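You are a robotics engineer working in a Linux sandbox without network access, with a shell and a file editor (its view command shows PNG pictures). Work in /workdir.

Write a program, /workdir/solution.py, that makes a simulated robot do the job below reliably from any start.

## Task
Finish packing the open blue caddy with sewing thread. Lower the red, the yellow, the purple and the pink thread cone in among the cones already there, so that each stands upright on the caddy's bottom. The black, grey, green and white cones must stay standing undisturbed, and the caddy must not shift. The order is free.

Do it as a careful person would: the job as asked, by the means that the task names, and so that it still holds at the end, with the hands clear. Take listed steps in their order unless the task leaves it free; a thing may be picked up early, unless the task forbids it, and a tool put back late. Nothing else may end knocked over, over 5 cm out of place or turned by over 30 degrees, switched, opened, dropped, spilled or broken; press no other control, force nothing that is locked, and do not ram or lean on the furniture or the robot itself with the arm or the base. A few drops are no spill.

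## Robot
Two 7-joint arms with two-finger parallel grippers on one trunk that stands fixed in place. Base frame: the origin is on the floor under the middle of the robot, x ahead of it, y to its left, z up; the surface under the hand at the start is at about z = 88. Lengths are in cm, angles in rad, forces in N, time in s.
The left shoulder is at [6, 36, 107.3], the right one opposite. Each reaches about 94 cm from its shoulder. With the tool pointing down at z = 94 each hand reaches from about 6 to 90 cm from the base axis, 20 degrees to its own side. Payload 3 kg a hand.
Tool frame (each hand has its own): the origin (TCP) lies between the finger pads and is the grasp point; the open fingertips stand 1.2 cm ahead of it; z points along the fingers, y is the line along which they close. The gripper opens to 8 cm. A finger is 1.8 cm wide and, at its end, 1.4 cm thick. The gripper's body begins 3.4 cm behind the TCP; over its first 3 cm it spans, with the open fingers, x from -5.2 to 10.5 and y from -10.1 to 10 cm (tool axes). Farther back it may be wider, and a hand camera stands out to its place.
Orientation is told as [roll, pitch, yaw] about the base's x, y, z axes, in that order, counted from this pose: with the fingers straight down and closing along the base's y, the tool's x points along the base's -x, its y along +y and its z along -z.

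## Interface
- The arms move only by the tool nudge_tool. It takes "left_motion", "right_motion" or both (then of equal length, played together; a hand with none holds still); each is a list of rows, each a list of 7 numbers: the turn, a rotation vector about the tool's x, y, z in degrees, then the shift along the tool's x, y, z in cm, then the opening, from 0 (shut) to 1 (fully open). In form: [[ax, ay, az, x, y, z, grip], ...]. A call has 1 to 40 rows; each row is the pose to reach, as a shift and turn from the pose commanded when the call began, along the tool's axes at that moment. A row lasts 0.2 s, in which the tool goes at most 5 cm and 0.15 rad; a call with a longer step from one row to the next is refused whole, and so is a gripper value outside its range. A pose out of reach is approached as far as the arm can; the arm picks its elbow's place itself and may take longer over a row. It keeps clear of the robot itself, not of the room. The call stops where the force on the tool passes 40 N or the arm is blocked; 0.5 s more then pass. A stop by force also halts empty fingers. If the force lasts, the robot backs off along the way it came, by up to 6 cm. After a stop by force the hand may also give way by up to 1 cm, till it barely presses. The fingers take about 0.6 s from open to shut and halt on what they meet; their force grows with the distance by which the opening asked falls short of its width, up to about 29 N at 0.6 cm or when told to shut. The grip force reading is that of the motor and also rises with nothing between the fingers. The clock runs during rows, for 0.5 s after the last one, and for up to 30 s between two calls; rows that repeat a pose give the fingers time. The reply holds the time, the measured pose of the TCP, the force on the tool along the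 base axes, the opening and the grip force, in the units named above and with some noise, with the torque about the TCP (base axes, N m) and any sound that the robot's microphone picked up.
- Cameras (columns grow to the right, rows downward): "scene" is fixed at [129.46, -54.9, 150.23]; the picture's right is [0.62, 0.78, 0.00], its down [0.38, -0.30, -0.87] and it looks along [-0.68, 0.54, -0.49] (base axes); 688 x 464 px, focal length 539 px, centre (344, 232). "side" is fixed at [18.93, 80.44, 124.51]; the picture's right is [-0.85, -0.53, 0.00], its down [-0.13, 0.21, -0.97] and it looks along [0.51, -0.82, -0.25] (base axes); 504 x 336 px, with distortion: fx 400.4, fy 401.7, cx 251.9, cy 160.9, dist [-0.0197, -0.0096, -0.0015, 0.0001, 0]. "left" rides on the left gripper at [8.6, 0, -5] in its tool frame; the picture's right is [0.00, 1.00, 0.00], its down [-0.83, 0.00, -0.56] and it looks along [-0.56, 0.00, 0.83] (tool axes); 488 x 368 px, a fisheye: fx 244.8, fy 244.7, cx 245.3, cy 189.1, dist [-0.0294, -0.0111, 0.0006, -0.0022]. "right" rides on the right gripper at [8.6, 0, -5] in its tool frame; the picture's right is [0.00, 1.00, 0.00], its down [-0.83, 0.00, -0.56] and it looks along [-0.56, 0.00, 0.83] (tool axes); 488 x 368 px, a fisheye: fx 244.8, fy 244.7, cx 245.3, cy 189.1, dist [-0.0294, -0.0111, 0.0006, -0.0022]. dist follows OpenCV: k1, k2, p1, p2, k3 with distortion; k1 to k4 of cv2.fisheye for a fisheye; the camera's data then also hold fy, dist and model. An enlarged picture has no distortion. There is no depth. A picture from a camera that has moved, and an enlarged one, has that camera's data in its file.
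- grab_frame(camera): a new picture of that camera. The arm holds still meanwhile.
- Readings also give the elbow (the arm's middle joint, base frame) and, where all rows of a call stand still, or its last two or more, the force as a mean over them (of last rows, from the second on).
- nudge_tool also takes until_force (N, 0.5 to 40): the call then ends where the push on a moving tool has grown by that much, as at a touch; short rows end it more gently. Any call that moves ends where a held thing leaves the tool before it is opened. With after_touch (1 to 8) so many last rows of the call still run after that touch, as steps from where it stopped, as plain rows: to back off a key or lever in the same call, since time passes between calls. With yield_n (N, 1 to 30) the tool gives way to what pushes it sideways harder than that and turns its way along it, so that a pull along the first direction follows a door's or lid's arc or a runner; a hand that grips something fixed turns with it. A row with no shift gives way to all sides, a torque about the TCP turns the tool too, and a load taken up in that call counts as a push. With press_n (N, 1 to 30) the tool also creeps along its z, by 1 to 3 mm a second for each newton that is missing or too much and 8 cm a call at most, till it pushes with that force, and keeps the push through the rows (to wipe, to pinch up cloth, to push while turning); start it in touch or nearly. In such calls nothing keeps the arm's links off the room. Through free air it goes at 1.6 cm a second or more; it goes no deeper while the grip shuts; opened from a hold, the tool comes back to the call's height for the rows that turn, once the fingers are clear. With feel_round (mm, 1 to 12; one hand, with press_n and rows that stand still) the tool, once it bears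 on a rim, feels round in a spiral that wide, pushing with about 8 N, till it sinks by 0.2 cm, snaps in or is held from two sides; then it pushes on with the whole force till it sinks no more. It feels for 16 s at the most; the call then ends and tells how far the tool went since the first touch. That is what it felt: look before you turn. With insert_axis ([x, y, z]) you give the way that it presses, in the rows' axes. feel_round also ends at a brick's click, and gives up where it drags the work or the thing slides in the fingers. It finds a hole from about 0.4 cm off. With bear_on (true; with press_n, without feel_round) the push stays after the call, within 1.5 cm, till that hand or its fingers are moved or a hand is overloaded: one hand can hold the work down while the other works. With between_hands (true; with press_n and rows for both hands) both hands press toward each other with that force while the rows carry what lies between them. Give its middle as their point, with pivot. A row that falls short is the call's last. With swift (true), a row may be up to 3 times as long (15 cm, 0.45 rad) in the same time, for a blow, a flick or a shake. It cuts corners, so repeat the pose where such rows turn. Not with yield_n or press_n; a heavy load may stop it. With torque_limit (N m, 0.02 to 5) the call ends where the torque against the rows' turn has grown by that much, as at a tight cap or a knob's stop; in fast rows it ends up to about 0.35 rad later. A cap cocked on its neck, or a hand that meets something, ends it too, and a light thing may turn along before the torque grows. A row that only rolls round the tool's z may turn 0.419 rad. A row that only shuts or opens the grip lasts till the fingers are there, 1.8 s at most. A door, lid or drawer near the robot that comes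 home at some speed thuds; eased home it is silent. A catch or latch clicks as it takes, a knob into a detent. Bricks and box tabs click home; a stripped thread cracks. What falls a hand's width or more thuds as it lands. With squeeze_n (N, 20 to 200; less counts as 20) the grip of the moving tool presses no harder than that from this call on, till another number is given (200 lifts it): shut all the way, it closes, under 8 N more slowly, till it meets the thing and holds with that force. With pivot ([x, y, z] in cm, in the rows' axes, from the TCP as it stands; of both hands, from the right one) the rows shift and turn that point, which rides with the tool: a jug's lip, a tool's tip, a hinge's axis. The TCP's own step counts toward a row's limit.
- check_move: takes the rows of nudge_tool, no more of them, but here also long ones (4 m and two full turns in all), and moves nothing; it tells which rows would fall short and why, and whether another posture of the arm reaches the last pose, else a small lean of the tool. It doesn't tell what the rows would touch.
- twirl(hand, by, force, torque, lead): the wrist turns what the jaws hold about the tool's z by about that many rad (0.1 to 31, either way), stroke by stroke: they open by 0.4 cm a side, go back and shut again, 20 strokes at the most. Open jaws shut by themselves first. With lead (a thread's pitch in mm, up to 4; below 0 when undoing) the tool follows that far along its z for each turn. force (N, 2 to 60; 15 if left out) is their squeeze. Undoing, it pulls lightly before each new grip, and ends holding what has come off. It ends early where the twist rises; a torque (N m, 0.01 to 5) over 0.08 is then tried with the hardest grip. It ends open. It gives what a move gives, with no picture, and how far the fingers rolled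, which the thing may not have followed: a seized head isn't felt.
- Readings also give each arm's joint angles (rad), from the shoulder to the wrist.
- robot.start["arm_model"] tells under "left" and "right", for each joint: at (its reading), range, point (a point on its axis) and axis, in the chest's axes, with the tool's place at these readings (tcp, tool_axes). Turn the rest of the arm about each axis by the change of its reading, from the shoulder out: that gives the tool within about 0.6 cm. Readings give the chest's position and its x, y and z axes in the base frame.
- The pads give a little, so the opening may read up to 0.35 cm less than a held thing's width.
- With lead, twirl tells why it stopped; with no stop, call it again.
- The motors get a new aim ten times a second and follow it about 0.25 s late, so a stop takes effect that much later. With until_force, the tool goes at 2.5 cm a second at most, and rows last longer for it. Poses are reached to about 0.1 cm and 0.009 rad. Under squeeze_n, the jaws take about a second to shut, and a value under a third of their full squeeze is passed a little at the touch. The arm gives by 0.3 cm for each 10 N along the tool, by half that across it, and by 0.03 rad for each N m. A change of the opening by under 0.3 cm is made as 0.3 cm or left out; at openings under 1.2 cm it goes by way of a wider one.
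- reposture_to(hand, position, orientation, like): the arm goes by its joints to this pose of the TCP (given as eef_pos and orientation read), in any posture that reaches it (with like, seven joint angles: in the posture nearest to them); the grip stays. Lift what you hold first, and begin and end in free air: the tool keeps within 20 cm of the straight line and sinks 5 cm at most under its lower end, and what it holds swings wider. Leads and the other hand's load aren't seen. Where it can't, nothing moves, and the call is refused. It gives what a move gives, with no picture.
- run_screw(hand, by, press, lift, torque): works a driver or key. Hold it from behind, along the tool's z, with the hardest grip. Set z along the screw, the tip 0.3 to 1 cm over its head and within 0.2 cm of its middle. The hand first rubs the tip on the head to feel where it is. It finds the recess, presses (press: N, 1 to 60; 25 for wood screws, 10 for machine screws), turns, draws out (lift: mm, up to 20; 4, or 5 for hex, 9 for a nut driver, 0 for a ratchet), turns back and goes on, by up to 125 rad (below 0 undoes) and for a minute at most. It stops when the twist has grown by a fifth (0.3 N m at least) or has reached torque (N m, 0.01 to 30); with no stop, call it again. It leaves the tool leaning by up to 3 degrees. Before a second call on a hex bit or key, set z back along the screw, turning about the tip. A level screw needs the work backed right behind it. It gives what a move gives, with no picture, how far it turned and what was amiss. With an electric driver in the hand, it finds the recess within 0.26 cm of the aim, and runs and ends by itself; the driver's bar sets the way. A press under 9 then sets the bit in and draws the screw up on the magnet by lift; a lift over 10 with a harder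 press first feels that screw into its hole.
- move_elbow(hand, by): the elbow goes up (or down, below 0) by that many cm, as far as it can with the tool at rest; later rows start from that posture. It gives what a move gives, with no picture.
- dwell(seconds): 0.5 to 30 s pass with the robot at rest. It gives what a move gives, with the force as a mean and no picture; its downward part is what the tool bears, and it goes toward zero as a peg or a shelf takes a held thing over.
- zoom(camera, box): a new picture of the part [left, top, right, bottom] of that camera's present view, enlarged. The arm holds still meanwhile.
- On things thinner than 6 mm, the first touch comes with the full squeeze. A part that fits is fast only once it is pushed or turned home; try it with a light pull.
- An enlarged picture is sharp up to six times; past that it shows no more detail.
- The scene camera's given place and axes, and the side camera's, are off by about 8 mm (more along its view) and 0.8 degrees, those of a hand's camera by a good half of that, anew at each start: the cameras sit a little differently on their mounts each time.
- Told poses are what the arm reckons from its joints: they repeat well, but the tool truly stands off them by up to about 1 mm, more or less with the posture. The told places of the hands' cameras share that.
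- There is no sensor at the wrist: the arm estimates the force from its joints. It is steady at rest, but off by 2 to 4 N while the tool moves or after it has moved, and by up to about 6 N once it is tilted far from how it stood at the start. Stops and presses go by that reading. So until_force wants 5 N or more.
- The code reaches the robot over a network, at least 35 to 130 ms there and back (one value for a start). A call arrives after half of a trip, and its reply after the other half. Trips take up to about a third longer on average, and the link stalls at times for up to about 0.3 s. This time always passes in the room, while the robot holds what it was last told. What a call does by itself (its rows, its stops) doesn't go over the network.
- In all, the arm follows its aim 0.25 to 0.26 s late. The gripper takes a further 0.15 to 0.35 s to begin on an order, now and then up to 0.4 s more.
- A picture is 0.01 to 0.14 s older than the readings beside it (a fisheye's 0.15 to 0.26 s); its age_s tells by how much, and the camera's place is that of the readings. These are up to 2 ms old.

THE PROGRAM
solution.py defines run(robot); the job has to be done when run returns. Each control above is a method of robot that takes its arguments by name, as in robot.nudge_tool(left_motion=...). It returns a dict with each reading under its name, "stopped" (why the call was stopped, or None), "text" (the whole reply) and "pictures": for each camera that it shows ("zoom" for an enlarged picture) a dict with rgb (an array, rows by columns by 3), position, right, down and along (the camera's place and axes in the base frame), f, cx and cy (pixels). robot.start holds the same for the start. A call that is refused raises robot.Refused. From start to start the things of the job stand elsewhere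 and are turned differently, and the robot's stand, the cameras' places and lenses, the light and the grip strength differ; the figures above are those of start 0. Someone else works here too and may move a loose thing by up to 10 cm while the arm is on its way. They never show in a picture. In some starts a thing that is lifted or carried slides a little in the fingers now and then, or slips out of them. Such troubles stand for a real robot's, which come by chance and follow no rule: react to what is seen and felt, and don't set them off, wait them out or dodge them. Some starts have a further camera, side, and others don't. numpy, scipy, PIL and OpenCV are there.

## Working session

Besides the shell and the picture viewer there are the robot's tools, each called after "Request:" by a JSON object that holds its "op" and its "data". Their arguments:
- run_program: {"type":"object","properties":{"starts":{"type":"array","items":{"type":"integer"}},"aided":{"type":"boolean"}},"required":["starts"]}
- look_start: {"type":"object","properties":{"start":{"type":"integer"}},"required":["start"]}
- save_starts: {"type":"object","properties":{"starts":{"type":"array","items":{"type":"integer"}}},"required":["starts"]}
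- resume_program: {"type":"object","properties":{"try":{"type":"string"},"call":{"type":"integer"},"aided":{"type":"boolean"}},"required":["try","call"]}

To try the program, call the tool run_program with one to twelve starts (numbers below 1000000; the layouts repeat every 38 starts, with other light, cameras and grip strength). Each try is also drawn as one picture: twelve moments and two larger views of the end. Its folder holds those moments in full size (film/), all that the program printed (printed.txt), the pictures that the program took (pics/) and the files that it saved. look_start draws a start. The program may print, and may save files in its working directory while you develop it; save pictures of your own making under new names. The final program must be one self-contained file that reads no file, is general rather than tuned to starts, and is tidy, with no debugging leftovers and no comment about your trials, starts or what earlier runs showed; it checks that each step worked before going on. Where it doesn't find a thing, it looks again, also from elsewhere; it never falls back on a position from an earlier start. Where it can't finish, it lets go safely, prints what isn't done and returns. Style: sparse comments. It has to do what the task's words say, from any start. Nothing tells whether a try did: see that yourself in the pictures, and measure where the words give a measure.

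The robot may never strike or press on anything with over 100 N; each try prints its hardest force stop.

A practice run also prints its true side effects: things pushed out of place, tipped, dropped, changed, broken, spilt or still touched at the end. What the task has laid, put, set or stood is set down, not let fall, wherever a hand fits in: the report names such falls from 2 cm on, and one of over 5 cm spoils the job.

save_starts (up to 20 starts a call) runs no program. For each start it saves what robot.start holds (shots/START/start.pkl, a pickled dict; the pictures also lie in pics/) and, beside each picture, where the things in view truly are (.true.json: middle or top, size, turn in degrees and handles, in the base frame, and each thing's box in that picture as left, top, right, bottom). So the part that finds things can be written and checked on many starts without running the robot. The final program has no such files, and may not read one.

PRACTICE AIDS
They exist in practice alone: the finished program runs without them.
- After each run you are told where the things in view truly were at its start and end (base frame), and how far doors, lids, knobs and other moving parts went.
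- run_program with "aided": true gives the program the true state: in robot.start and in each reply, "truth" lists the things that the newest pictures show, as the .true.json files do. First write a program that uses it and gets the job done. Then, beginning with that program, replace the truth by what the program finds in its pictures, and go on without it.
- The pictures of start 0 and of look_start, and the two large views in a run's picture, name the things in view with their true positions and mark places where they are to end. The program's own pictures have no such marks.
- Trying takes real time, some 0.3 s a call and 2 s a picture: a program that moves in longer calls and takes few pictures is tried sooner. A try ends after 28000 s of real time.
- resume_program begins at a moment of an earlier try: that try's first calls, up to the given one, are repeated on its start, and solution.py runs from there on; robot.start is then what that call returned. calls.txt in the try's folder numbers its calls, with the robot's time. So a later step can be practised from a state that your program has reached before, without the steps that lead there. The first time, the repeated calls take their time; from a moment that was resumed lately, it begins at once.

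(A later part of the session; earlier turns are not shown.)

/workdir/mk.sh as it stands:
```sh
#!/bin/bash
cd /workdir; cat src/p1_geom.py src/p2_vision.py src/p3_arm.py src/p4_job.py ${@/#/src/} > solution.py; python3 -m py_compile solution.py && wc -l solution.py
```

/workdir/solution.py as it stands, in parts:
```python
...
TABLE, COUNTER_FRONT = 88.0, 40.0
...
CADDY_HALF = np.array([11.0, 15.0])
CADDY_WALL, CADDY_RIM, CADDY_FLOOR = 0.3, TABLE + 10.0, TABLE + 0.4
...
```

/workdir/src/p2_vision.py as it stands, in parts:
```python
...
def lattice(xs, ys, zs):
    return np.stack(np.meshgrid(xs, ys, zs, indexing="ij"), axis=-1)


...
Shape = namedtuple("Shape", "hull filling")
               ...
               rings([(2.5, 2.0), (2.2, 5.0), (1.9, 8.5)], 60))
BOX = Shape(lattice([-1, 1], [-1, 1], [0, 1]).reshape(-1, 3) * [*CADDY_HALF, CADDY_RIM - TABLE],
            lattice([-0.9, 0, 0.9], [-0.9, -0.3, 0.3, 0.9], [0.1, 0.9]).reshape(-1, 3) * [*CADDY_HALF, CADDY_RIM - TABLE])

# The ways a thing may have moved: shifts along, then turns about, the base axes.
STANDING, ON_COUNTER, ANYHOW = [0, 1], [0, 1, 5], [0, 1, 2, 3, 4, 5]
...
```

```bash
cd /workdir && python3 - <<'E'
p='src/p2_vision.py'; s=open(p).read()
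a=s.index("BOX = Shape("); b=s.index("# The ways a thing may have moved")
s=s[:a]+'''BOX_SCALE = [*CADDY_HALF, CADDY_RIM - TABLE]
BOX = Shape(lattice([-1, 1], [-1, 1], [0, 1]).reshape(-1, 3) * BOX_SCALE,
            lattice([-0.9, 0, 0.9], [-0.9, -0.3, 0.3, 0.9], [0.1, 0.9]).reshape(-1, 3) * BOX_SCALE)

'''+s[b:]
open(p,'w').write(s)
E
./mk.sh && cp -r src src_v5 && cp solution.py sol_v5.py && sed -n 1,40p solution.py && sed -n 322,368p solution.py && sed -n 642,752p solution.py
```

```text
1098 solution.py
"""Stand the four loose thread cones in the blue caddy. Lengths in cm, angles in degrees."""
from collections import Counter, namedtuple
from functools import lru_cache, partial
from itertools import chain, product

import cv2
import numpy as np
from scipy import ndimage
from scipy.optimize import least_squares, linear_sum_assignment, minimize
from scipy.spatial.transform import Rotation

LOOSE = ("red", "yellow", "purple", "pink")
FIXED = ("black", "grey", "green", "white")
MOST_TRIES = 8
UP, UPRIGHT, FINGERS_DOWN = np.array([0.0, 0.0, 1.0]), np.eye(3), np.diag([-1.0, 1.0, -1.0])

TABLE, COUNTER_FRONT = 88.0, 40.0
CONE_HEIGHT, CONE_RADIUS, CORE_RADIUS = 11.5, 3.2, 1.15
TAPER = 0.2
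LYING_TILT, LYING_HEIGHT, RIGHTING_LEAN = 93.4, 3.0, -40
CADDY_HALF = np.array([11.0, 15.0])
CADDY_WALL, CADDY_RIM, CADDY_FLOOR = 0.3, TABLE + 10.0, TABLE + 0.4
CARRY, LOOKOUT_HEIGHT = TABLE + 23.5, TABLE + 36

SIDE = {"left": 1, "right": -1}
SHOULDER = {hand: np.array([6.0, 36.0 * side, 107.3]) for hand, side in SIDE.items()}
ARM_LENGTH, WRIST_BACK, WRIST_OFFSET = 71.3, 20.7, 8.8
FULL_OPENING, NARROW_OPENING, RELEASE_OPENING = 8.0, 6.6, 5.7
GRASP_DEPTHS = (2.4, 1.8)
HAND_CAMERA = np.array([8.6, 0.0, -5.0])
MIN_CLEARANCE = 0.2

# A positive lean points the fingers along the yaw direction, which lowers the hand's camera; roll is about that line.
Plan = namedtuple("Plan", "score hand colour goal lean depth pick place", defaults=(None,) * 4)
Stance = namedtuple("Stance", "score yaw opening")
Pose = namedtuple("Pose", "point yaw lean roll", defaults=(0,))
Rescue = namedtuple("Rescue", "hand colour goal lean opening pick place")


# ---------------------------------------------------------------- geometry
        if not roomy(best):
            best = max(best, list(shifted(bench, best, banned, rng)), key=total_score)
    return best


def low_pose(bench, hand, colour, opening, point, yaw, *slant):
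    """The Pose, raised a little so the fingers miss what lies flat on the counter, or None if the arm does not fit."""
    outward = bearing(point - SHOULDER[hand])
    yaw = outward - SIDE[hand] * ((SIDE[hand] * (outward - yaw) + 170) % 360 - 170)
    axes = tool_axes(yaw, *slant)
    lift = max(0.65, TABLE + 0.3 + hand_extent(axes, -UP, opening) - point[2])
    point = point + lift * UP
    room = bench.clearance(*arm_spheres(hand, point, axes, opening), colour)
    return Pose(point, yaw, *slant) if lift < 1 and room > 0.8 and overreach(hand, point, axes) < 0 else None


def plan_rescues(bench, colour, seen, spots):
    """Ways to take a fallen cone to a bare spot: upright if possible, else lying with its tip toward the arm."""
    hand, neck = nearer_hand(seen.origin), CONE_HEIGHT - GRASP_DEPTHS[0]
    spots = [spot for spot in spots if nearer_hand(spot) == hand and 45 < apart(spot, SHOULDER[hand]) < 80
             and bench.caddy.outside(spot) > 7 and all(apart(spot, foot) > 10 for foot in bench.feet(without=colour))]
    fitted = partial(low_pose, bench, hand, colour)

    def straddles(pose, opening):
        points, radii = arm_spheres(hand, pose.point, tool_axes(*pose[1:]), opening)
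        return (cone_distance((points - seen.origin) @ seen.axes, np.zeros((1, 3))) - radii).min() > MIN_CLEARANCE

    def places(hold, opening, twist, lean):
        for turn, spot in product(SIDE[hand] * np.array([40, 70, 0, -35]), spots):
            outward = bearing(spot - SHOULDER[hand])
            tip = outward + 180 + turn
            origin, axis = spot - CONE_HEIGHT / 2 * heading(tip) + LYING_HEIGHT * UP, lying(tip)[:, 2]
            if hold == neck and lean == RIGHTING_LEAN and twist < 90:
                yield spot, fitted(opening, spot + hold * UP, outward - turn, lean + LYING_TILT)
            elif apart(origin, seen.origin) > 3 and fitted(opening, origin + neck * axis, tip, RIGHTING_LEAN):
                yield spot, fitted(opening, origin + hold * axis, tip + twist, lean)

    slants = sorted(product((0, 10, -10, 18, -18, 24, -24), (0, 15, -15)), key=lambda slant: np.abs(slant) @ [1, 1.3])
    ends = [(neck, NARROW_OPENING), (3.0, FULL_OPENING)]
    sides = [(0, RIGHTING_LEAN), (180, 0), (0, -10), (0, -25), (180, 20), (180, -20), (180, -40)]
    for (roll, skew), (hold, opening), (flip, lean) in product(slants, ends, sides):
        pick = fitted(opening, seen.origin + hold * seen.axes[:, 2], bearing(seen.axes[:, 2]) + flip + skew, lean, roll)
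        if pick and straddles(pick, opening):
            yield from [Rescue(hand, colour, spot, lean, opening, pick, place)
                        for spot, place in places(hold, opening, flip + skew, lean) if place][:2]


# ---------------------------------------------------------------- the arms

def raised(pose):
    return pose._replace(point=at_height(pose.point, CARRY + 1))


class Arm:
    def __init__(self, robot, hand):
        self.robot, self.hand = robot, hand
        self.reply = robot.start
        self.grip = min(1.0, self.opening / FULL_OPENING)
        self.angles = np.zeros(3)
        self.aim_at_reading()

    @property
    def point(self):
        return np.array(self.reply[self.hand + "_eef_pos"], float)

    @property
    def axes(self):
        return Rotation.from_euler("xyz", self.reply[self.hand + "_orientation"]).as_matrix() @ FINGERS_DOWN

    @property
    def opening(self):
        return self.reply[self.hand + "_opening"]

    @property
    def aim(self):
        return Pose(self.aim_point, *self.angles)

    def motion(self, poses):
        rows, last = [], np.zeros(3)
        for point, axes in poses:
            turn = Rotation.from_matrix(self.aim_axes.T @ axes).as_rotvec(degrees=True)
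            last = min(turn, turn - 360 * unit(turn), key=lambda way: np.linalg.norm(way - last))
            rows.append([*last.tolist(), *((point - self.aim_point) @ self.aim_axes).tolist(), self.grip])
        return {self.hand + "_motion": rows}

    def between(self, begin, end, fractions):
        """(point, axes) poses on the straight way from one Pose to another."""
        poses = []
        for fraction in fractions:
            point, *angles = (first + fraction * (last - first) for first, last in zip(begin, end))
            poses.append((within_reach(self.hand, point, tool_axes(*angles)), tool_axes(*angles)))
        return poses

    def reaches(self, pick, place):
        """Whether the joints allow the way from here down to one Pose, and from there over to another."""
        stops = [self.aim, raised(pick), pick, raised(pick), raised(place), place]
        poses = [pose for leg in zip(stops, stops[1:]) for pose in self.between(*leg, (1 / 3, 2 / 3, 1))]
        try:
            return "fall short" not in self.robot.check_move(**self.motion(poses))["text"]
        except self.robot.Refused:
            return False

    def aim_at_reading(self):
        self.aim_point, self.aim_axes = self.point, self.axes
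        yaw, roll, pitch = Rotation.from_matrix(self.axes @ FINGERS_DOWN).as_euler("ZXY", degrees=True)
        self.angles = self.angles + ([yaw, -pitch, roll] - self.angles + 180) % 360 - 180

    def play(self, poses, **options):
        """Run through (point, axes) poses; returns why the last one was not reached, or None."""
        self.reply = self.robot.nudge_tool(**self.motion(poses), **options)
        point, axes = poses[-1]
        shift, turn = self.point - point, Rotation.from_matrix(self.axes @ axes.T).as_rotvec()
        if self.reply["stopped"] or np.linalg.norm(shift) > 0.7 or np.linalg.norm(turn) > 0.08:
            self.aim_at_reading()
            return self.reply["stopped"] or "the arm fell short"
        # Rows count from the commanded pose, which the readings only scatter about.
        self.aim_point, self.aim_axes = point + shift / 4, Rotation.from_rotvec(turn / 4).as_matrix() @ axes
        return None

    def reposture(self, pose):
        """Go to a Pose by the joints, into a posture like the one that the arm began in."""
        self.reply = self.robot.reposture_to(hand=self.hand, position=pose.point.tolist(),
                                             orientation=np.radians([0, -pose.lean, pose.yaw]).tolist(),
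                                             like=list(self.robot.start[self.hand + "_joint angles"]))
        self.angles = np.array(pose[1:], float)
        self.aim_at_reading()

    def raise_elbow(self):
        """The elbow creeps sideways from move to move, which shows in the third joint."""
        for _ in range(3):
            if abs(self.reply[self.hand + "_joint angles"][2]) > 0.3:
                self.reply = self.robot.move_elbow(hand=self.hand, by=10)

    def move(self, point, *angles, step=3.5, **options):
        """Go straight to a Pose, easing in and out, at no more than step cm a row. Angles left out stay as they are."""
        begin, end = self.aim, Pose(point, *angles, *self.angles[len(angles):])
        turn = np.linalg.norm(end[1:] - self.angles)
        count = int(np.ceil(max(np.linalg.norm(end.point - begin.point) / step, turn / 7.0))) + 2
        if count > 36 or turn > 160:
            middle = [(first + last) / 2 for first, last in zip(begin, end)]
            return self.move(*middle, step=step, **options) or self.move(*end, step=step, **options)
        pace = np.minimum(np.minimum(np.arange(count), np.arange(count)[::-1]) + 1, 3)
        self.angles = np.array(end[1:], float)
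        return self.play(self.between(begin, end, [*np.cumsum(pace) / pace.sum(), 1]), **options)

    def set_opening(self, opening):
        self.grip = float(opening / FULL_OPENING)
        return self.play([(self.aim_point, self.aim_axes)])

    def release(self, opening):
        """Open little by little, or the cone follows one of the fingers."""
        for step in np.arange(self.opening + 0.4, opening - 0.3, 0.4)[:2]:
            self.set_opening(step)
        self.set_opening(opening)

    def rise(self, z=CARRY, step=2.5):
        return self.move(at_height(self.aim_point, z), step=step) if self.aim_point[2] < z - 0.3 else None
```

Request:
{"op": "run_program", "data": {"starts": [114,115,116,117,118,119,120,121,122,123,124,125]}}

```text
start 114: the program ran to its end; ended at 295 s after 147 calls; force stops 0; side effects: none; picture: runs/027_start114/film.png
truly, at the start (base frame, cm): thread cone middle [55.4, 18.4, 93.7], turned -37.0 degrees; room caddy top [62.5, -2.0, 88.3], turned -90.0 degrees; thread cone middle [90.9, 32.3, 93.7], turned -131.0 degrees; thread cone middle [53.5, -39.8, 93.7], turned 17.0 degrees; thread cone middle [68.6, -31.7, 93.7], turned -71.0 degrees; thread cone middle [69.0, 8.5, 94.1], turned 180.0 degrees; thread cone middle [69.0, -12.5, 94.1], turned 180.0 degrees; thread cone middle [56.0, 8.5, 94.1], turned 180.0 degrees; thread cone middle [56.0, -12.5, 94.1], turned 180.0 degrees; room caddy middle [62.5, -2.0, 93.0], turned -90.0 degrees; film sleeve middle [75.0, 45.0, 88.0], its own corners [[85.0, 58.0, 88.0], [65.0, 58.0, 88.0], [65.0, 32.0, 88.0], [85.0, 32.0, 88.0]], 100% lying open; laundry list pad middle [68.0, -48.0, 88.4], turned -86.0 degrees
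truly, at the end (base frame, cm): thread cone middle [62.6, 3.7, 94.1], turned 13.0 degrees; room caddy top [62.5, -2.0, 88.3], turned -90.0 degrees; thread cone middle [56.7, -1.8, 94.1], turned -156.0 degrees; thread cone middle [68.5, -2.2, 94.1], turned 50.0 degrees; thread cone middle [62.6, -7.7, 94.1], turned 12.0 degrees; thread cone middle [69.0, 8.5, 94.1], turned 180.0 degrees; thread cone middle [69.0, -12.5, 94.1], turned 180.0 degrees; thread cone middle [56.0, 8.5, 94.1], turned 180.0 degrees; thread cone middle [56.0, -12.5, 94.1], turned 180.0 degrees; laundry list pad middle [68.0, -48.0, 88.4], turned -86.0 degrees; film sleeve middle [75.0, 45.0, 88.0], its own corners [[85.0, 58.0, 88.0], [65.0, 58.0, 88.0], [65.0, 32.0, 88.0], [85.0, 32.0, 88.0]], 100% lying open
truly, parts that move: tickets drawer slides from 0 (shut) to 390 (open) mm: 0 at the start, 0 to 0 on the way, 0 at the end; bag sealer timer dial turns from -80 (shut) to 80 (open) degrees: -80 at the start, -80 to -80 on the way, -80 at the end; bag sealer arm turns from 0 (shut) to 18 (open) degrees: -0 at the start, -0 to -0 on the way, -0 at the end; ticket printer power switch turns from 0 (shut) to 24 (open) degrees: -0 at the start, -0 to -0 on the way, -0 at the end
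All four cones stand in the caddy.

start 115: the program ran to its end; ended at 408 s after 190 calls; force stops 0; side effects: none; picture: runs/027_start115/film.png
truly, at the start (base frame, cm): thread cone middle [63.3, 28.8, 93.7], turned 92.0 degrees; room caddy top [67.7, -2.0, 88.3], turned -90.0 degrees; thread cone middle [89.5, 20.0, 93.7], turned -53.0 degrees; thread cone middle [72.6, -27.2, 93.7], turned -101.0 degrees; thread cone middle [96.3, -29.0, 93.7], turned -173.0 degrees; thread cone middle [74.2, 8.5, 94.1], turned 180.0 degrees; thread cone middle [74.2, -12.5, 94.1], turned 180.0 degrees; thread cone middle [61.2, 8.5, 94.1], turned 180.0 degrees; thread cone middle [61.2, -12.5, 94.1], turned 180.0 degrees; room caddy middle [67.7, -2.0, 93.0], turned -90.0 degrees; film sleeve middle [80.0, 45.0, 88.0], its own corners [[90.0, 58.0, 88.0], [70.0, 58.0, 88.0], [70.0, 32.0, 88.0], [90.0, 32.0, 88.0]], 100% lying open; laundry list pad middle [73.0, -48.0, 88.4], turned -86.0 degrees
truly, at the end (base frame, cm): thread cone middle [67.7, 3.5, 94.1], turned 87.0 degrees; room caddy top [67.7, -2.0, 88.3], turned -90.0 degrees; thread cone middle [61.8, -2.1, 94.1], turned -76.0 degrees; thread cone middle [67.8, -7.6, 94.1], turned -23.0 degrees; thread cone middle [73.8, -2.1, 94.1], turned 175.0 degrees; thread cone middle [74.2, 8.5, 94.1], turned 180.0 degrees; thread cone middle [74.2, -12.5, 94.1], turned 180.0 degrees; thread cone middle [61.2, 8.5, 94.1], turned 180.0 degrees; thread cone middle [61.2, -12.5, 94.1], turned 180.0 degrees; laundry list pad middle [73.0, -48.0, 88.4], turned -86.0 degrees
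truly, parts that move: ticket printer print key slides from 0 (shut) to 3 (open) mm: -0 at the start, -0 to -0 on the way, -0 at the end; ticket printer power switch turns from 0 (shut) to 24 (open) degrees: -0 at the start, -0 to -0 on the way, -0 at the end; ticket printer lid turns from 0 (shut) to 95 (open) degrees: -0 at the start, -0 to -0 on the way, -0 at the end; tickets drawer slides from 0 (shut) to 390 (open) mm: 0 at the start, 0 to 0 on the way, 0 at the end; bag sealer timer dial turns from -80 (shut) to 80 (open) degrees: -80 at the start, -80 to -80 on the way, -80 at the end; bag sealer arm turns from 0 (shut) to 18 (open) degrees: -0 at the start, -0 to -0 on the way, -0 at the end
pink: the cone is not where it was; looking for it again
pink: the hand met something on its way down; looking at everything again
All four cones stand in the caddy.

start 116: the program ran to its end; ended at 437 s after 217 calls; force stops 0; side effects: none; picture: runs/027_start116/film.png
truly, at the start (base frame, cm): thread cone middle [56.2, 23.7, 93.7], turned -127.0 degrees; room caddy top [83.5, 3.0, 88.3], turned -90.0 degrees; thread cone middle [89.1, 44.1, 93.7], turned 78.0 degrees; thread cone middle [57.9, -20.5, 93.7], turned -59.0 degrees; thread cone middle [76.6, -17.6, 93.7], turned 153.0 degrees; thread cone middle [90.0, 13.5, 94.1], turned 180.0 degrees; thread cone middle [90.0, -7.5, 94.1], turned 180.0 degrees; thread cone middle [77.0, 13.5, 94.1], turned 180.0 degrees; thread cone middle [77.0, -7.5, 94.1], turned 180.0 degrees; laundry list pad middle [68.0, -43.0, 88.4], turned -86.0 degrees; film sleeve middle [75.0, 50.0, 88.0], its own corners [[85.0, 63.0, 88.0], [65.0, 63.0, 88.0], [65.0, 37.0, 88.0], [85.0, 37.0, 88.0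]], 100% lying open; room caddy middle [83.5, 3.0, 93.0], turned -90.0 degrees; bag sealer timer dial middle [96.8, 35.0, 91.2], turned to -80.0 degrees (shut -80.0, open 80.0); ink pad middle [74.0, -61.0, 88.6], turned -90.0 degrees
truly, at the end (base frame, cm): thread cone middle [81.9, 7.4, 94.1], turned -134.0 degrees; room caddy top [83.5, 3.0, 88.3], turned -90.0 degrees; thread cone middle [89.6, 5.4, 94.1], turned 82.0 degrees; thread cone middle [85.1, -1.2, 94.1], turned -75.0 degrees; thread cone middle [77.7, 0.7, 94.1], turned 136.0 degrees; thread cone middle [90.0, 13.5, 94.1], turned 180.0 degrees; thread cone middle [90.0, -7.5, 94.1], turned 180.0 degrees; thread cone middle [77.0, 13.5, 94.1], turned 180.0 degrees; thread cone middle [77.0, -7.5, 94.1], turned 180.0 degrees; laundry list pad middle [68.0, -43.0, 88.4], turned -86.0 degrees; film sleeve middle [75.0, 50.0, 88.0], its own corners [[85.0, 63.0, 88.0], [65.0, 63.0, 88.0], [65.0, 37.0, 88.0], [85.0, 37.0, 88.0]], 100% lying open
truly, parts that move: bag sealer timer dial turns from -80 (shut) to 80 (open) degrees: -80 at the start, -80 to -80 on the way, -80 at the end; bag sealer arm turns from 0 (shut) to 18 (open) degrees: -0 at the start, -0 to -0 on the way, -0 at the end; tickets drawer slides from 0 (shut) to 390 (open) mm: 0 at the start, 0 to 0 on the way, 0 at the end
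yellow: the cone slipped out; looking for it again
purple: the cone slipped out; looking for it again
red: the cone slipped out; looking for it again
All four cones stand in the caddy.

start 117: the program ran to its end; ended at 297 s after 145 calls; force stops 0; side effects: none; picture: runs/027_start117/film.png
truly, at the start (base frame, cm): thread cone middle [64.4, -3.9, 93.7], turned -91.0 degrees; room caddy top [80.0, -8.4, 88.3], turned -90.0 degrees; thread cone middle [86.8, 20.1, 93.7], turned 6.0 degrees; thread cone middle [82.8, -30.7, 93.7], turned 25.0 degrees; thread cone middle [93.0, -32.1, 93.7], turned 65.0 degrees; thread cone middle [86.5, 2.1, 94.1], turned -180.0 degrees; thread cone middle [86.5, -18.9, 94.1], turned -180.0 degrees; thread cone middle [73.5, 2.1, 94.1], turned 180.0 degrees; thread cone middle [73.5, -18.9, 94.1], turned 180.0 degrees; laundry list pad middle [73.0, -48.0, 88.4], turned -86.0 degrees; room caddy middle [80.0, -8.4, 93.0], turned -90.0 degrees
truly, at the end (base frame, cm): thread cone middle [79.9, -2.9, 94.1], turned -98.0 degrees; room caddy top [80.0, -8.4, 88.3], turned -90.0 degrees; thread cone middle [74.0, -8.3, 94.1], turned -36.0 degrees; thread cone middle [79.8, -14.2, 94.1], turned 113.0 degrees; thread cone middle [86.0, -8.5, 94.1], turned 31.0 degrees; thread cone middle [86.5, 2.1, 94.1], turned -180.0 degrees; thread cone middle [86.5, -18.9, 94.1], turned -180.0 degrees; thread cone middle [73.5, 2.1, 94.1], turned -180.0 degrees; thread cone middle [73.5, -18.9, 94.1], turned -180.0 degrees; laundry list pad middle [73.0, -48.0, 88.4], turned -86.0 degrees
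truly, parts that move: ticket printer print key slides from 0 (shut) to 3 (open) mm: -0 at the start, -0 to -0 on the way, -0 at the end; ticket printer power switch turns from 0 (shut) to 24 (open) degrees: -0 at the start, -0 to -0 on the way, -0 at the end; ticket printer lid turns from 0 (shut) to 95 (open) degrees: -0 at the start, -0 to -0 on the way, -0 at the end; tickets drawer slides from 0 (shut) to 390 (open) mm: 0 at the start, 0 to 0 on the way, 0 at the end; bag sealer timer dial turns from -80 (shut) to 80 (open) degrees: -80 at the start, -80 to -80 on the way, -80 at the end; bag sealer arm turns from 0 (shut) to 18 (open) degrees: -0 at the start, -0 to -0 on the way, -0 at the end
All four cones stand in the caddy.

start 118: the program ran to its end; ended at 297 s after 146 calls; force stops 0; side effects: none; picture: runs/027_start118/film.png
truly, at the start (base frame, cm): thread cone middle [54.9, 11.1, 93.7], turned -153.0 degrees; room caddy top [81.0, -2.0, 88.3], turned -90.0 degrees; thread cone middle [86.2, 26.6, 93.7], turned 83.0 degrees; thread cone middle [59.1, -28.0, 93.7], turned 132.0 degrees; thread cone middle [71.6, -36.2, 93.7], turned 87.0 degrees; thread cone middle [87.5, 8.5, 94.1], turned 180.0 degrees; thread cone middle [87.5, -12.5, 94.1], turned 180.0 degrees; thread cone middle [74.5, 8.5, 94.1], turned 180.0 degrees; thread cone middle [74.5, -12.5, 94.1], turned 180.0 degrees; laundry list pad middle [68.0, -48.0, 88.4], turned -86.0 degrees; room caddy middle [81.0, -2.0, 93.0], turned -90.0 degrees; film sleeve middle [75.0, 45.0, 88.0], its own corners [[85.0, 58.0, 88.0], [65.0, 58.0, 88.0], [65.0, 32.0, 88.0], [85.0, 32.0, 88.0]], 100% lying open
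truly, at the end (base frame, cm): thread cone middle [81.2, 3.6, 94.1], turned -130.0 degrees; room caddy top [81.0, -2.0, 88.3], turned -90.0 degrees; thread cone middle [75.3, -1.9, 94.1], turned 61.0 degrees; thread cone middle [86.8, -2.3, 94.1], turned 126.0 degrees; thread cone middle [81.0, -7.8, 94.1], turned 98.0 degrees; thread cone middle [87.5, 8.5, 94.1], turned 180.0 degrees; thread cone middle [87.5, -12.5, 94.1], turned 180.0 degrees; thread cone middle [74.5, 8.5, 94.1], turned 180.0 degrees; thread cone middle [74.5, -12.5, 94.1], turned 180.0 degrees; laundry list pad middle [68.0, -48.0, 88.4], turned -86.0 degrees; film sleeve middle [75.0, 45.0, 88.0], its own corners [[85.0, 58.0, 88.0], [65.0, 58.0, 88.0], [65.0, 32.0, 88.0], [85.0, 32.0, 88.0]], 100% lying open
truly, parts that move: bag sealer timer dial turns from -80 (shut) to 80 (open) degrees: -80 at the start, -80 to -80 on the way, -80 at the end; tickets drawer slides from 0 (shut) to 390 (open) mm: 0 at the start, 0 to 0 on the way, 0 at the end; ticket printer power switch turns from 0 (shut) to 24 (open) degrees: -0 at the start, -0 to -0 on the way, -0 at the end; ticket printer print key slides from 0 (shut) to 3 (open) mm: -0 at the start, -0 to -0 on the way, -0 at the end; bag sealer arm turns from 0 (shut) to 18 (open) degrees: -0 at the start, -0 to -0 on the way, -0 at the end
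All four cones stand in the caddy.

start 119: the program ran to its end; ended at 334 s after 158 calls; force stops 0; side effects: none; picture: runs/027_start119/film.png
truly, at the start (base frame, cm): thread cone middle [58.4, 39.2, 93.7], turned 50.0 degrees; room caddy top [84.9, -2.0, 88.3], turned -90.0 degrees; thread cone middle [91.2, 30.6, 93.7], turned -43.0 degrees; thread cone middle [60.8, -24.6, 93.7], turned 137.0 degrees; thread cone middle [83.4, -48.7, 93.7], turned 85.0 degrees; thread cone middle [91.4, 8.5, 94.1], turned 180.0 degrees; thread cone middle [91.4, -12.5, 94.1], turned 180.0 degrees; thread cone middle [78.4, 8.5, 94.1], turned 180.0 degrees; thread cone middle [78.4, -12.5, 94.1], turned 180.0 degrees; laundry list pad middle [68.0, -48.0, 88.4], turned -86.0 degrees; film sleeve middle [75.0, 45.0, 88.0], its own corners [[85.0, 58.0, 88.0], [65.0, 58.0, 88.0], [65.0, 32.0, 88.0], [85.0, 32.0, 88.0]], 100% lying open; room caddy middle [84.9, -2.0, 93.0], turned -90.0 degrees
truly, at the end (base frame, cm): thread cone middle [84.9, 3.9, 94.1], turned 46.0 degrees; room caddy top [84.9, -2.0, 88.3], turned -90.0 degrees; thread cone middle [79.2, -2.0, 94.1], turned -67.0 degrees; thread cone middle [90.1, -2.3, 94.1], turned 127.0 degrees; thread cone middle [84.7, -8.1, 94.1], turned 104.0 degrees; thread cone middle [91.4, 8.5, 94.1], turned 180.0 degrees; thread cone middle [91.4, -12.5, 94.1], turned 180.0 degrees; thread cone middle [78.4, 8.5, 94.1], turned 180.0 degrees; thread cone middle [78.4, -12.5, 94.1], turned 180.0 degrees; laundry list pad middle [68.0, -48.0, 88.4], turned -86.0 degrees; film sleeve middle [75.0, 45.0, 88.0], its own corners [[85.0, 58.0, 88.0], [65.0, 58.0, 88.0], [65.0, 32.0, 88.0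], [85.0, 32.0, 88.0]], 100% lying open
truly, parts that move: bag sealer timer dial turns from -80 (shut) to 80 (open) degrees: -80 at the start, -80 to -80 on the way, -80 at the end; bag sealer arm turns from 0 (shut) to 18 (open) degrees: -0 at the start, -0 to -0 on the way, -0 at the end; tickets drawer slides from 0 (shut) to 390 (open) mm: 0 at the start, 0 to 0 on the way, 0 at the end; ticket printer print key slides from 0 (shut) to 3 (open) mm: -0 at the start, -0 to -0 on the way, -0 at the end; ticket printer power switch turns from 0 (shut) to 24 (open) degrees: -0 at the start, -0 to -0 on the way, -0 at the end; ticket printer lid turns from 0 (shut) to 95 (open) degrees: -0 at the start, -0 to -0 on the way, -0 at the end
red: the cone is not where it was; looking for it again
All four cones stand in the caddy.

start 120: the program ran to its end; ended at 332 s after 166 calls; force stops 0; side effects: none; picture: runs/027_start120/film.png
truly, at the start (base frame, cm): thread cone middle [61.2, 16.9, 93.7], turned -173.0 degrees; room caddy top [75.0, -6.5, 88.3], turned -90.0 degrees; thread cone middle [83.8, 27.3, 93.7], turned -140.0 degrees; thread cone middle [63.7, -34.0, 93.7], turned 49.0 degrees; thread cone middle [79.8, -36.4, 93.7], turned -85.0 degrees; thread cone middle [81.5, 4.0, 94.1], turned 180.0 degrees; thread cone middle [81.5, -17.0, 94.1], turned 180.0 degrees; thread cone middle [68.5, 4.0, 94.1], turned 180.0 degrees; thread cone middle [68.5, -17.0, 94.1], turned 180.0 degrees; room caddy middle [75.0, -6.5, 93.0], turned -90.0 degrees; laundry list pad middle [68.0, -48.0, 88.4], turned -86.0 degrees; film sleeve middle [75.0, 45.0, 88.0], its own corners [[85.0, 58.0, 88.0], [65.0, 58.0, 88.0], [65.0,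 32.0, 88.0], [85.0, 32.0, 88.0]], 100% lying open
truly, at the end (base frame, cm): thread cone middle [75.1, -1.2, 94.1], turned -173.0 degrees; room caddy top [75.0, -6.5, 88.3], turned -90.0 degrees; thread cone middle [69.2, -6.6, 94.1], turned -108.0 degrees; thread cone middle [80.8, -6.5, 94.1], turned 78.0 degrees; thread cone middle [75.0, -12.2, 94.1], turned -65.0 degrees; thread cone middle [81.5, 4.0, 94.1], turned 180.0 degrees; thread cone middle [81.5, -17.0, 94.1], turned 180.0 degrees; thread cone middle [68.5, 4.0, 94.1], turned 180.0 degrees; thread cone middle [68.5, -17.0, 94.1], turned 180.0 degrees; laundry list pad middle [68.0, -48.0, 88.4], turned -86.0 degrees; film sleeve middle [75.0, 45.0, 88.0], its own corners [[85.0, 58.0, 88.0], [65.0, 58.0, 88.0], [65.0, 32.0, 88.0], [85.0, 32.0, 88.0]], 100% lying open
truly, parts that move: tickets drawer slides from 0 (shut) to 390 (open) mm: 0 at the start, 0 to 0 on the way, 0 at the end; bag sealer timer dial turns from -80 (shut) to 80 (open) degrees: -80 at the start, -80 to -80 on the way, -80 at the end; bag sealer arm turns from 0 (shut) to 18 (open) degrees: -0 at the start, -0 to -0 on the way, -0 at the end; ticket printer power switch turns from 0 (shut) to 24 (open) degrees: -0 at the start, -0 to -0 on the way, -0 at the end; ticket printer print key slides from 0 (shut) to 3 (open) mm: -0 at the start, -0 to -0 on the way, -0 at the end
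red: the cone slipped out; looking for it again
All four cones stand in the caddy.

start 121: the program ran to its end; ended at 304 s after 149 calls; force stops 0; side effects: none; picture: runs/027_start121/film.png
truly, at the start (base frame, cm): thread cone middle [91.3, 38.7, 93.7], turned 132.0 degrees; room caddy top [83.9, 3.0, 88.3], turned -90.0 degrees; thread cone middle [84.3, 23.3, 93.7], turned 165.0 degrees; thread cone middle [74.5, -17.7, 93.7], turned 76.0 degrees; thread cone middle [88.1, -21.4, 93.7], turned -96.0 degrees; thread cone middle [90.4, 13.5, 94.1], turned 180.0 degrees; thread cone middle [90.4, -7.5, 94.1], turned 180.0 degrees; thread cone middle [77.4, 13.5, 94.1], turned 180.0 degrees; thread cone middle [77.4, -7.5, 94.1], turned 180.0 degrees; laundry list pad middle [68.0, -43.0, 88.4], turned -86.0 degrees; room caddy middle [83.9, 3.0, 93.0], turned -90.0 degrees
truly, at the end (base frame, cm): thread cone middle [89.5, 3.2, 94.1], turned 129.0 degrees; room caddy top [83.9, 3.0, 88.3], turned -90.0 degrees; thread cone middle [84.0, 8.9, 94.1], turned -156.0 degrees; thread cone middle [77.7, 3.4, 94.1], turned 61.0 degrees; thread cone middle [84.0, -2.6, 94.1], turned -113.0 degrees; thread cone middle [90.4, 13.5, 94.1], turned 180.0 degrees; thread cone middle [90.4, -7.5, 94.1], turned 180.0 degrees; thread cone middle [77.4, 13.5, 94.1], turned 180.0 degrees; thread cone middle [77.4, -7.5, 94.1], turned 180.0 degrees; laundry list pad middle [68.0, -43.0, 88.4], turned -86.0 degrees; film sleeve middle [75.0, 50.0, 88.0], its own corners [[85.0, 63.0, 88.0], [65.0, 63.0, 88.0], [65.0, 37.0, 88.0], [85.0, 37.0, 88.0]], 100% lying open
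truly, parts that move: bag sealer timer dial turns from -80 (shut) to 80 (open) degrees: -80 at the start, -80 to -80 on the way, -80 at the end; bag sealer arm turns from 0 (shut) to 18 (open) degrees: -0 at the start, -0 to -0 on the way, -0 at the end; tickets drawer slides from 0 (shut) to 390 (open) mm: 0 at the start, 0 to 0 on the way, 0 at the end; ticket printer print key slides from 0 (shut) to 3 (open) mm: -0 at the start, -0 to -0 on the way, -0 at the end; ticket printer power switch turns from 0 (shut) to 24 (open) degrees: -0 at the start, -0 to -0 on the way, -0 at the end
All four cones stand in the caddy.

start 122: the program ran to its end; ended at 295 s after 141 calls; force stops 0; side effects: none; picture: runs/027_start122/film.png
truly, at the start (base frame, cm): thread cone middle [54.2, 31.4, 93.7], turned -122.0 degrees; room caddy top [75.0, -13.1, 88.3], turned -90.0 degrees; thread cone middle [61.4, 16.9, 93.7], turned 8.0 degrees; thread cone middle [53.6, -17.8, 93.7], turned -11.0 degrees; thread cone middle [88.8, -49.8, 93.7], turned -67.0 degrees; thread cone middle [81.5, -2.6, 94.1], turned -180.0 degrees; thread cone middle [81.5, -23.6, 94.1], turned -180.0 degrees; thread cone middle [68.5, -2.6, 94.1], turned -180.0 degrees; thread cone middle [68.5, -23.6, 94.1], turned -180.0 degrees; film sleeve middle [75.0, 40.0, 88.0], its own corners [[85.0, 53.0, 88.0], [65.0, 53.0, 88.0], [65.0, 27.0, 88.0], [85.0, 27.0, 88.0]], 100% lying open; laundry list pad middle [68.0, -53.0, 88.4], turned -86.0 degrees; room caddy middle [75.0, -13.1, 93.0], turned -90.0 degrees; bag sealer timer dial middle [96.8, 25.0, 91.2], turned to -80.0 degrees (shut -80.0, open 80.0); bag sealer arm middle [102.0, 35.7, 103.9], turned to -0.0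 degrees (shut 0.0, open 18.0)
truly, at the end (base frame, cm): thread cone middle [75.0, -7.3, 94.1], turned -118.0 degrees; room caddy top [75.0, -13.1, 88.3], turned -90.0 degrees; thread cone middle [69.2, -13.0, 94.1], turned 4.0 degrees; thread cone middle [80.7, -13.0, 94.1], turned -60.0 degrees; thread cone middle [75.0, -18.8, 94.1], turned -54.0 degrees; thread cone middle [81.5, -2.6, 94.1], turned -180.0 degrees; thread cone middle [81.5, -23.6, 94.1], turned -180.0 degrees; thread cone middle [68.5, -2.6, 94.1], turned -180.0 degrees; thread cone middle [68.5, -23.6, 94.1], turned -180.0 degrees; laundry list pad middle [68.0, -53.0, 88.4], turned -86.0 degrees; film sleeve middle [75.0, 40.0, 88.0], its own corners [[85.0, 53.0, 88.0], [65.0, 53.0, 88.0], [65.0, 27.0, 88.0], [85.0, 27.0, 88.0]], 100% lying open
truly, parts that move: bag sealer timer dial turns from -80 (shut) to 80 (open) degrees: -80 at the start, -80 to -80 on the way, -80 at the end; bag sealer arm turns from 0 (shut) to 18 (open) degrees: -0 at the start, -0 to -0 on the way, -0 at the end; tickets drawer slides from 0 (shut) to 390 (open) mm: 0 at the start, 0 to 0 on the way, 0 at the end; ticket printer power switch turns from 0 (shut) to 24 (open) degrees: -0 at the start, -0 to -0 on the way, -0 at the end; ticket printer print key slides from 0 (shut) to 3 (open) mm: -0 at the start, -0 to -0 on the way, -0 at the end; ticket printer lid turns from 0 (shut) to 95 (open) degrees: -0 at the start, -0 to -0 on the way, -0 at the end
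All four cones stand in the caddy.

start 123: the program ran to its end; ended at 288 s after 143 calls; force stops 0; side effects: none; picture: runs/027_start123/film.png
truly, at the start (base frame, cm): thread cone middle [65.1, 26.9, 93.7], turned 33.0 degrees; room caddy top [72.7, 3.0, 88.3], turned -90.0 degrees; thread cone middle [80.3, 30.5, 93.7], turned 5.0 degrees; thread cone middle [66.8, -18.6, 93.7], turned 147.0 degrees; thread cone middle [85.1, -18.9, 93.7], turned -144.0 degrees; thread cone middle [79.2, 13.5, 94.1], turned 180.0 degrees; thread cone middle [79.2, -7.5, 94.1], turned 180.0 degrees; thread cone middle [66.2, 13.5, 94.1], turned 180.0 degrees; thread cone middle [66.2, -7.5, 94.1], turned 180.0 degrees; room caddy middle [72.7, 3.0, 93.0], turned -90.0 degrees; laundry list pad middle [73.0, -43.0, 88.4], turned -86.0 degrees; film sleeve middle [80.0, 50.0, 88.0], its own corners [[90.0, 63.0, 88.0], [70.0, 63.0, 88.0], [70.0, 37.0, 88.0], [90.0, 37.0, 88.0]], 100% lying open
truly, at the end (base frame, cm): thread cone middle [78.5, 3.1, 94.1], turned 8.0 degrees; room caddy top [72.7, 3.0, 88.3], turned -90.0 degrees; thread cone middle [72.4, 8.6, 94.1], turned -14.0 degrees; thread cone middle [72.6, -2.7, 94.1], turned 113.0 degrees; thread cone middle [66.7, 3.0, 94.1], turned -154.0 degrees; thread cone middle [79.2, 13.5, 94.1], turned 180.0 degrees; thread cone middle [79.2, -7.5, 94.1], turned 180.0 degrees; thread cone middle [66.2, 13.5, 94.1], turned 180.0 degrees; thread cone middle [66.2, -7.5, 94.1], turned 180.0 degrees; laundry list pad middle [73.0, -43.0, 88.4], turned -86.0 degrees
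truly, parts that move: bag sealer timer dial turns from -80 (shut) to 80 (open) degrees: -80 at the start, -80 to -80 on the way, -80 at the end; tickets drawer slides from 0 (shut) to 390 (open) mm: 0 at the start, 0 to 0 on the way, 0 at the end; ticket printer power switch turns from 0 (shut) to 24 (open) degrees: -0 at the start, -0 to -0 on the way, -0 at the end; bag sealer arm turns from 0 (shut) to 18 (open) degrees: -0 at the start, -0 to -0 on the way, -0 at the end
All four cones stand in the caddy.

start 124: the program ran to its end; ended at 302 s after 151 calls; force stops 0; side effects: none; picture: runs/027_start124/film.png
truly, at the start (base frame, cm): thread cone middle [53.9, 28.5, 93.7], turned -71.0 degrees; room caddy top [84.8, -2.0, 88.3], turned -90.0 degrees; thread cone middle [91.0, 37.4, 93.7], turned -158.0 degrees; thread cone middle [82.9, -46.3, 93.7], turned 53.0 degrees; thread cone middle [82.2, -32.8, 93.7], turned 58.0 degrees; thread cone middle [91.3, 8.5, 94.1], turned -180.0 degrees; thread cone middle [91.3, -12.5, 94.1], turned -180.0 degrees; thread cone middle [78.3, 8.5, 94.1], turned 180.0 degrees; thread cone middle [78.3, -12.5, 94.1], turned 180.0 degrees; laundry list pad middle [68.0, -48.0, 88.4], turned -86.0 degrees; film sleeve middle [75.0, 45.0, 88.0], its own corners [[85.0, 58.0, 88.0], [65.0, 58.0, 88.0], [65.0, 32.0, 88.0], [85.0, 32.0, 88.0]], 100% lying open; room caddy middle [84.8, -2.0, 93.0], turned -90.0 degrees; bag sealer timer dial middle [96.8, 30.0, 91.2], turned to -80.0 degrees (shut -80.0, open 80.0)
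truly, at the end (base frame, cm): thread cone middle [84.8, 3.8, 94.1], turned -54.0 degrees; room caddy top [84.8, -2.0, 88.3], turned -90.0 degrees; thread cone middle [79.1, -2.1, 94.1], turned 174.0 degrees; thread cone middle [84.7, -8.1, 94.1], turned 70.0 degrees; thread cone middle [90.0, -2.4, 94.1], turned 57.0 degrees; thread cone middle [91.3, 8.5, 94.1], turned -180.0 degrees; thread cone middle [91.3, -12.5, 94.1], turned -180.0 degrees; thread cone middle [78.3, 8.5, 94.1], turned -180.0 degrees; thread cone middle [78.3, -12.5, 94.1], turned -180.0 degrees; laundry list pad middle [68.0, -48.0, 88.4], turned -86.0 degrees; film sleeve middle [75.0, 45.0, 88.0], its own corners [[85.0, 58.0, 88.0], [65.0, 58.0, 88.0], [65.0, 32.0, 88.0], [85.0, 32.0, 88.0]], 100% lying open
truly, parts that move: bag sealer timer dial turns from -80 (shut) to 80 (open) degrees: -80 at the start, -80 to -80 on the way, -80 at the end; bag sealer arm turns from 0 (shut) to 18 (open) degrees: -0 at the start, -0 to -0 on the way, -0 at the end; ticket printer power switch turns from 0 (shut) to 24 (open) degrees: -0 at the start, -0 to -0 on the way, -0 at the end; ticket printer print key slides from 0 (shut) to 3 (open) mm: -0 at the start, -0 to -0 on the way, -0 at the end; tickets drawer slides from 0 (shut) to 390 (open) mm: 0 at the start, 0 to 0 on the way, 0 at the end; ticket printer lid turns from 0 (shut) to 95 (open) degrees: -0 at the start, -0 to -0 on the way, -0 at the end
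All four cones stand in the caddy.

start 125: the program ran to its end; ended at 314 s after 153 calls; force stops 0; side effects: none; picture: runs/027_start125/film.png
truly, at the start (base frame, cm): thread cone middle [67.0, 21.2, 93.7], turned 96.0 degrees; room caddy top [78.8, -7.0, 88.3], turned -90.0 degrees; thread cone middle [86.2, 16.2, 93.7], turned -2.0 degrees; thread cone middle [56.1, -11.8, 93.7], turned -153.0 degrees; thread cone middle [70.8, -33.3, 93.7], turned -175.0 degrees; thread cone middle [85.3, 3.5, 94.1], turned 180.0 degrees; thread cone middle [85.3, -17.5, 94.1], turned 180.0 degrees; thread cone middle [72.3, 3.5, 94.1], turned 180.0 degrees; thread cone middle [72.3, -17.5, 94.1], turned 180.0 degrees; room caddy middle [78.8, -7.0, 93.0], turned -90.0 degrees; film sleeve middle [75.0, 40.0, 88.0], its own corners [[85.0, 53.0, 88.0], [65.0, 53.0, 88.0], [65.0, 27.0, 88.0], [85.0, 27.0, 88.0]], 100% lying open; laundry list pad middle [68.0, -53.0, 88.4], turned -86.0 degrees
truly, at the end (base frame, cm): thread cone middle [73.1, -7.0, 94.1], turned 77.0 degrees; room caddy top [78.8, -7.0, 88.3], turned -90.0 degrees; thread cone middle [78.7, -1.6, 94.1], turned 5.0 degrees; thread cone middle [84.7, -7.3, 94.1], turned -139.0 degrees; thread cone middle [78.8, -12.9, 94.1], turned -84.0 degrees; thread cone middle [85.3, 3.5, 94.1], turned 180.0 degrees; thread cone middle [85.3, -17.5, 94.1], turned 180.0 degrees; thread cone middle [72.3, 3.5, 94.1], turned 180.0 degrees; thread cone middle [72.3, -17.5, 94.1], turned 180.0 degrees; laundry list pad middle [68.0, -53.0, 88.4], turned -86.0 degrees; film sleeve middle [75.0, 40.0, 88.0], its own corners [[85.0, 53.0, 88.0], [65.0, 53.0, 88.0], [65.0, 27.0, 88.0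], [85.0, 27.0, 88.0]], 100% lying open
truly, parts that move: bag sealer timer dial turns from -80 (shut) to 80 (open) degrees: -80 at the start, -80 to -80 on the way, -80 at the end; tickets drawer slides from 0 (shut) to 390 (open) mm: 0 at the start, 0 to 0 on the way, 0 at the end; bag sealer arm turns from 0 (shut) to 18 (open) degrees: -0 at the start, -0 to -0 on the way, -0 at the end
red: the cone is not where it was; looking for it again
All four cones stand in the caddy.
```

```bash
cd /workdir; ls; md5sum solution.py sol_v5.py; wc -l solution.py; cat runs/027_start115/printed.txt; cat runs/027_start115/calls.txt | head -80
```

```text
__pycache__
base.py
camlib.py
cstat.py
draw.py
drift.py
e1.py
e2.py
e3.py
ev.sh
hm.py
j1.txt
j2.txt
kin.py
mk.sh
mont.py
o1.txt
o2.txt
pics
prof.py
rel.py
runs
shots
shoulders.pk
sol_v5.py
solution.py
src
src_v1
src_v2
src_v3
src_v4
src_v5
start0
summ.py
t1.py
t10.py
t11.py
t12.py
t13.py
t14.py
t15.py
t16.py
t2.py
t20.py
t21.py
t22.py
t23.py
t3.py
t4.py
t5.py
t6.py
t7.py
t8.py
t9.py
tplan.py
tres.py
true_mounts.pk
tv1.py
tv2.py
tv3.py
tv4.py
tv5.py
tv6.py
v
3f84b1c1b1bec638502ab94979fc66b8  solution.py
3f84b1c1b1bec638502ab94979fc66b8  sol_v5.py
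1098 solution.py
pink: the cone is not where it was; looking for it again
pink: the hand met something on its way down; looking at everything again
All four cones stand in the caddy.
1 2.4 s nudge_tool
2 5.0 s nudge_tool
3 5.2 s grab_frame
4 5.3 s grab_frame
5 9.7 s nudge_tool
6 13.5 s nudge_tool
7 13.6 s grab_frame
8 15.3 s nudge_tool
9 15.4 s grab_frame
10 19.2 s nudge_tool
11 19.3 s grab_frame
12 23.1 s nudge_tool
13 23.3 s grab_frame
14 26.9 s nudge_tool
15 28.1 s move_elbow
16 32.1 s nudge_tool
17 36.1 s nudge_tool
18 36.2 s grab_frame
19 40.1 s nudge_tool
20 40.2 s grab_frame
21 44.0 s nudge_tool
22 44.1 s grab_frame
23 58.6 s nudge_tool
24 59.9 s move_elbow
25 63.9 s nudge_tool
26 64.0 s check_move
27 68.5 s nudge_tool
28 68.6 s grab_frame
29 70.7 s nudge_tool
30 72.9 s nudge_tool
31 73.0 s grab_frame
32 77.1 s nudge_tool
33 81.2 s nudge_tool
34 81.3 s grab_frame
35 89.9 s nudge_tool
36 94.5 s nudge_tool
37 94.6 s check_move
38 98.3 s nudge_tool
39 98.4 s grab_frame
40 100.4 s nudge_tool
41 100.6 s grab_frame
42 102.6 s nudge_tool
43 102.7 s grab_frame
44 104.6 s nudge_tool
45 106.8 s nudge_tool
46 110.8 s nudge_tool
47 112.0 s move_elbow
48 112.2 s grab_frame
49 112.3 s grab_frame
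50 116.5 s nudge_tool
51 120.3 s nudge_tool
52 120.4 s grab_frame
53 122.1 s nudge_tool
54 122.2 s grab_frame
55 126.1 s nudge_tool
56 126.2 s grab_frame
57 130.0 s nudge_tool
58 130.1 s grab_frame
59 133.7 s nudge_tool
60 134.9 s move_elbow
61 136.2 s move_elbow
62 140.3 s nudge_tool
63 144.3 s nudge_tool
64 144.4 s grab_frame
65 148.3 s nudge_tool
66 148.4 s grab_frame
67 152.2 s nudge_tool
68 152.3 s grab_frame
69 164.9 s nudge_tool
70 166.0 s move_elbow
71 167.4 s move_elbow
72 171.6 s nudge_tool
73 171.7 s check_move
74 175.8 s nudge_tool
75 175.9 s grab_frame
76 177.8 s nudge_tool
77 177.9 s grab_frame
78 179.8 s nudge_tool
79 179.9 s grab_frame
80 181.7 s nudge_tool
```

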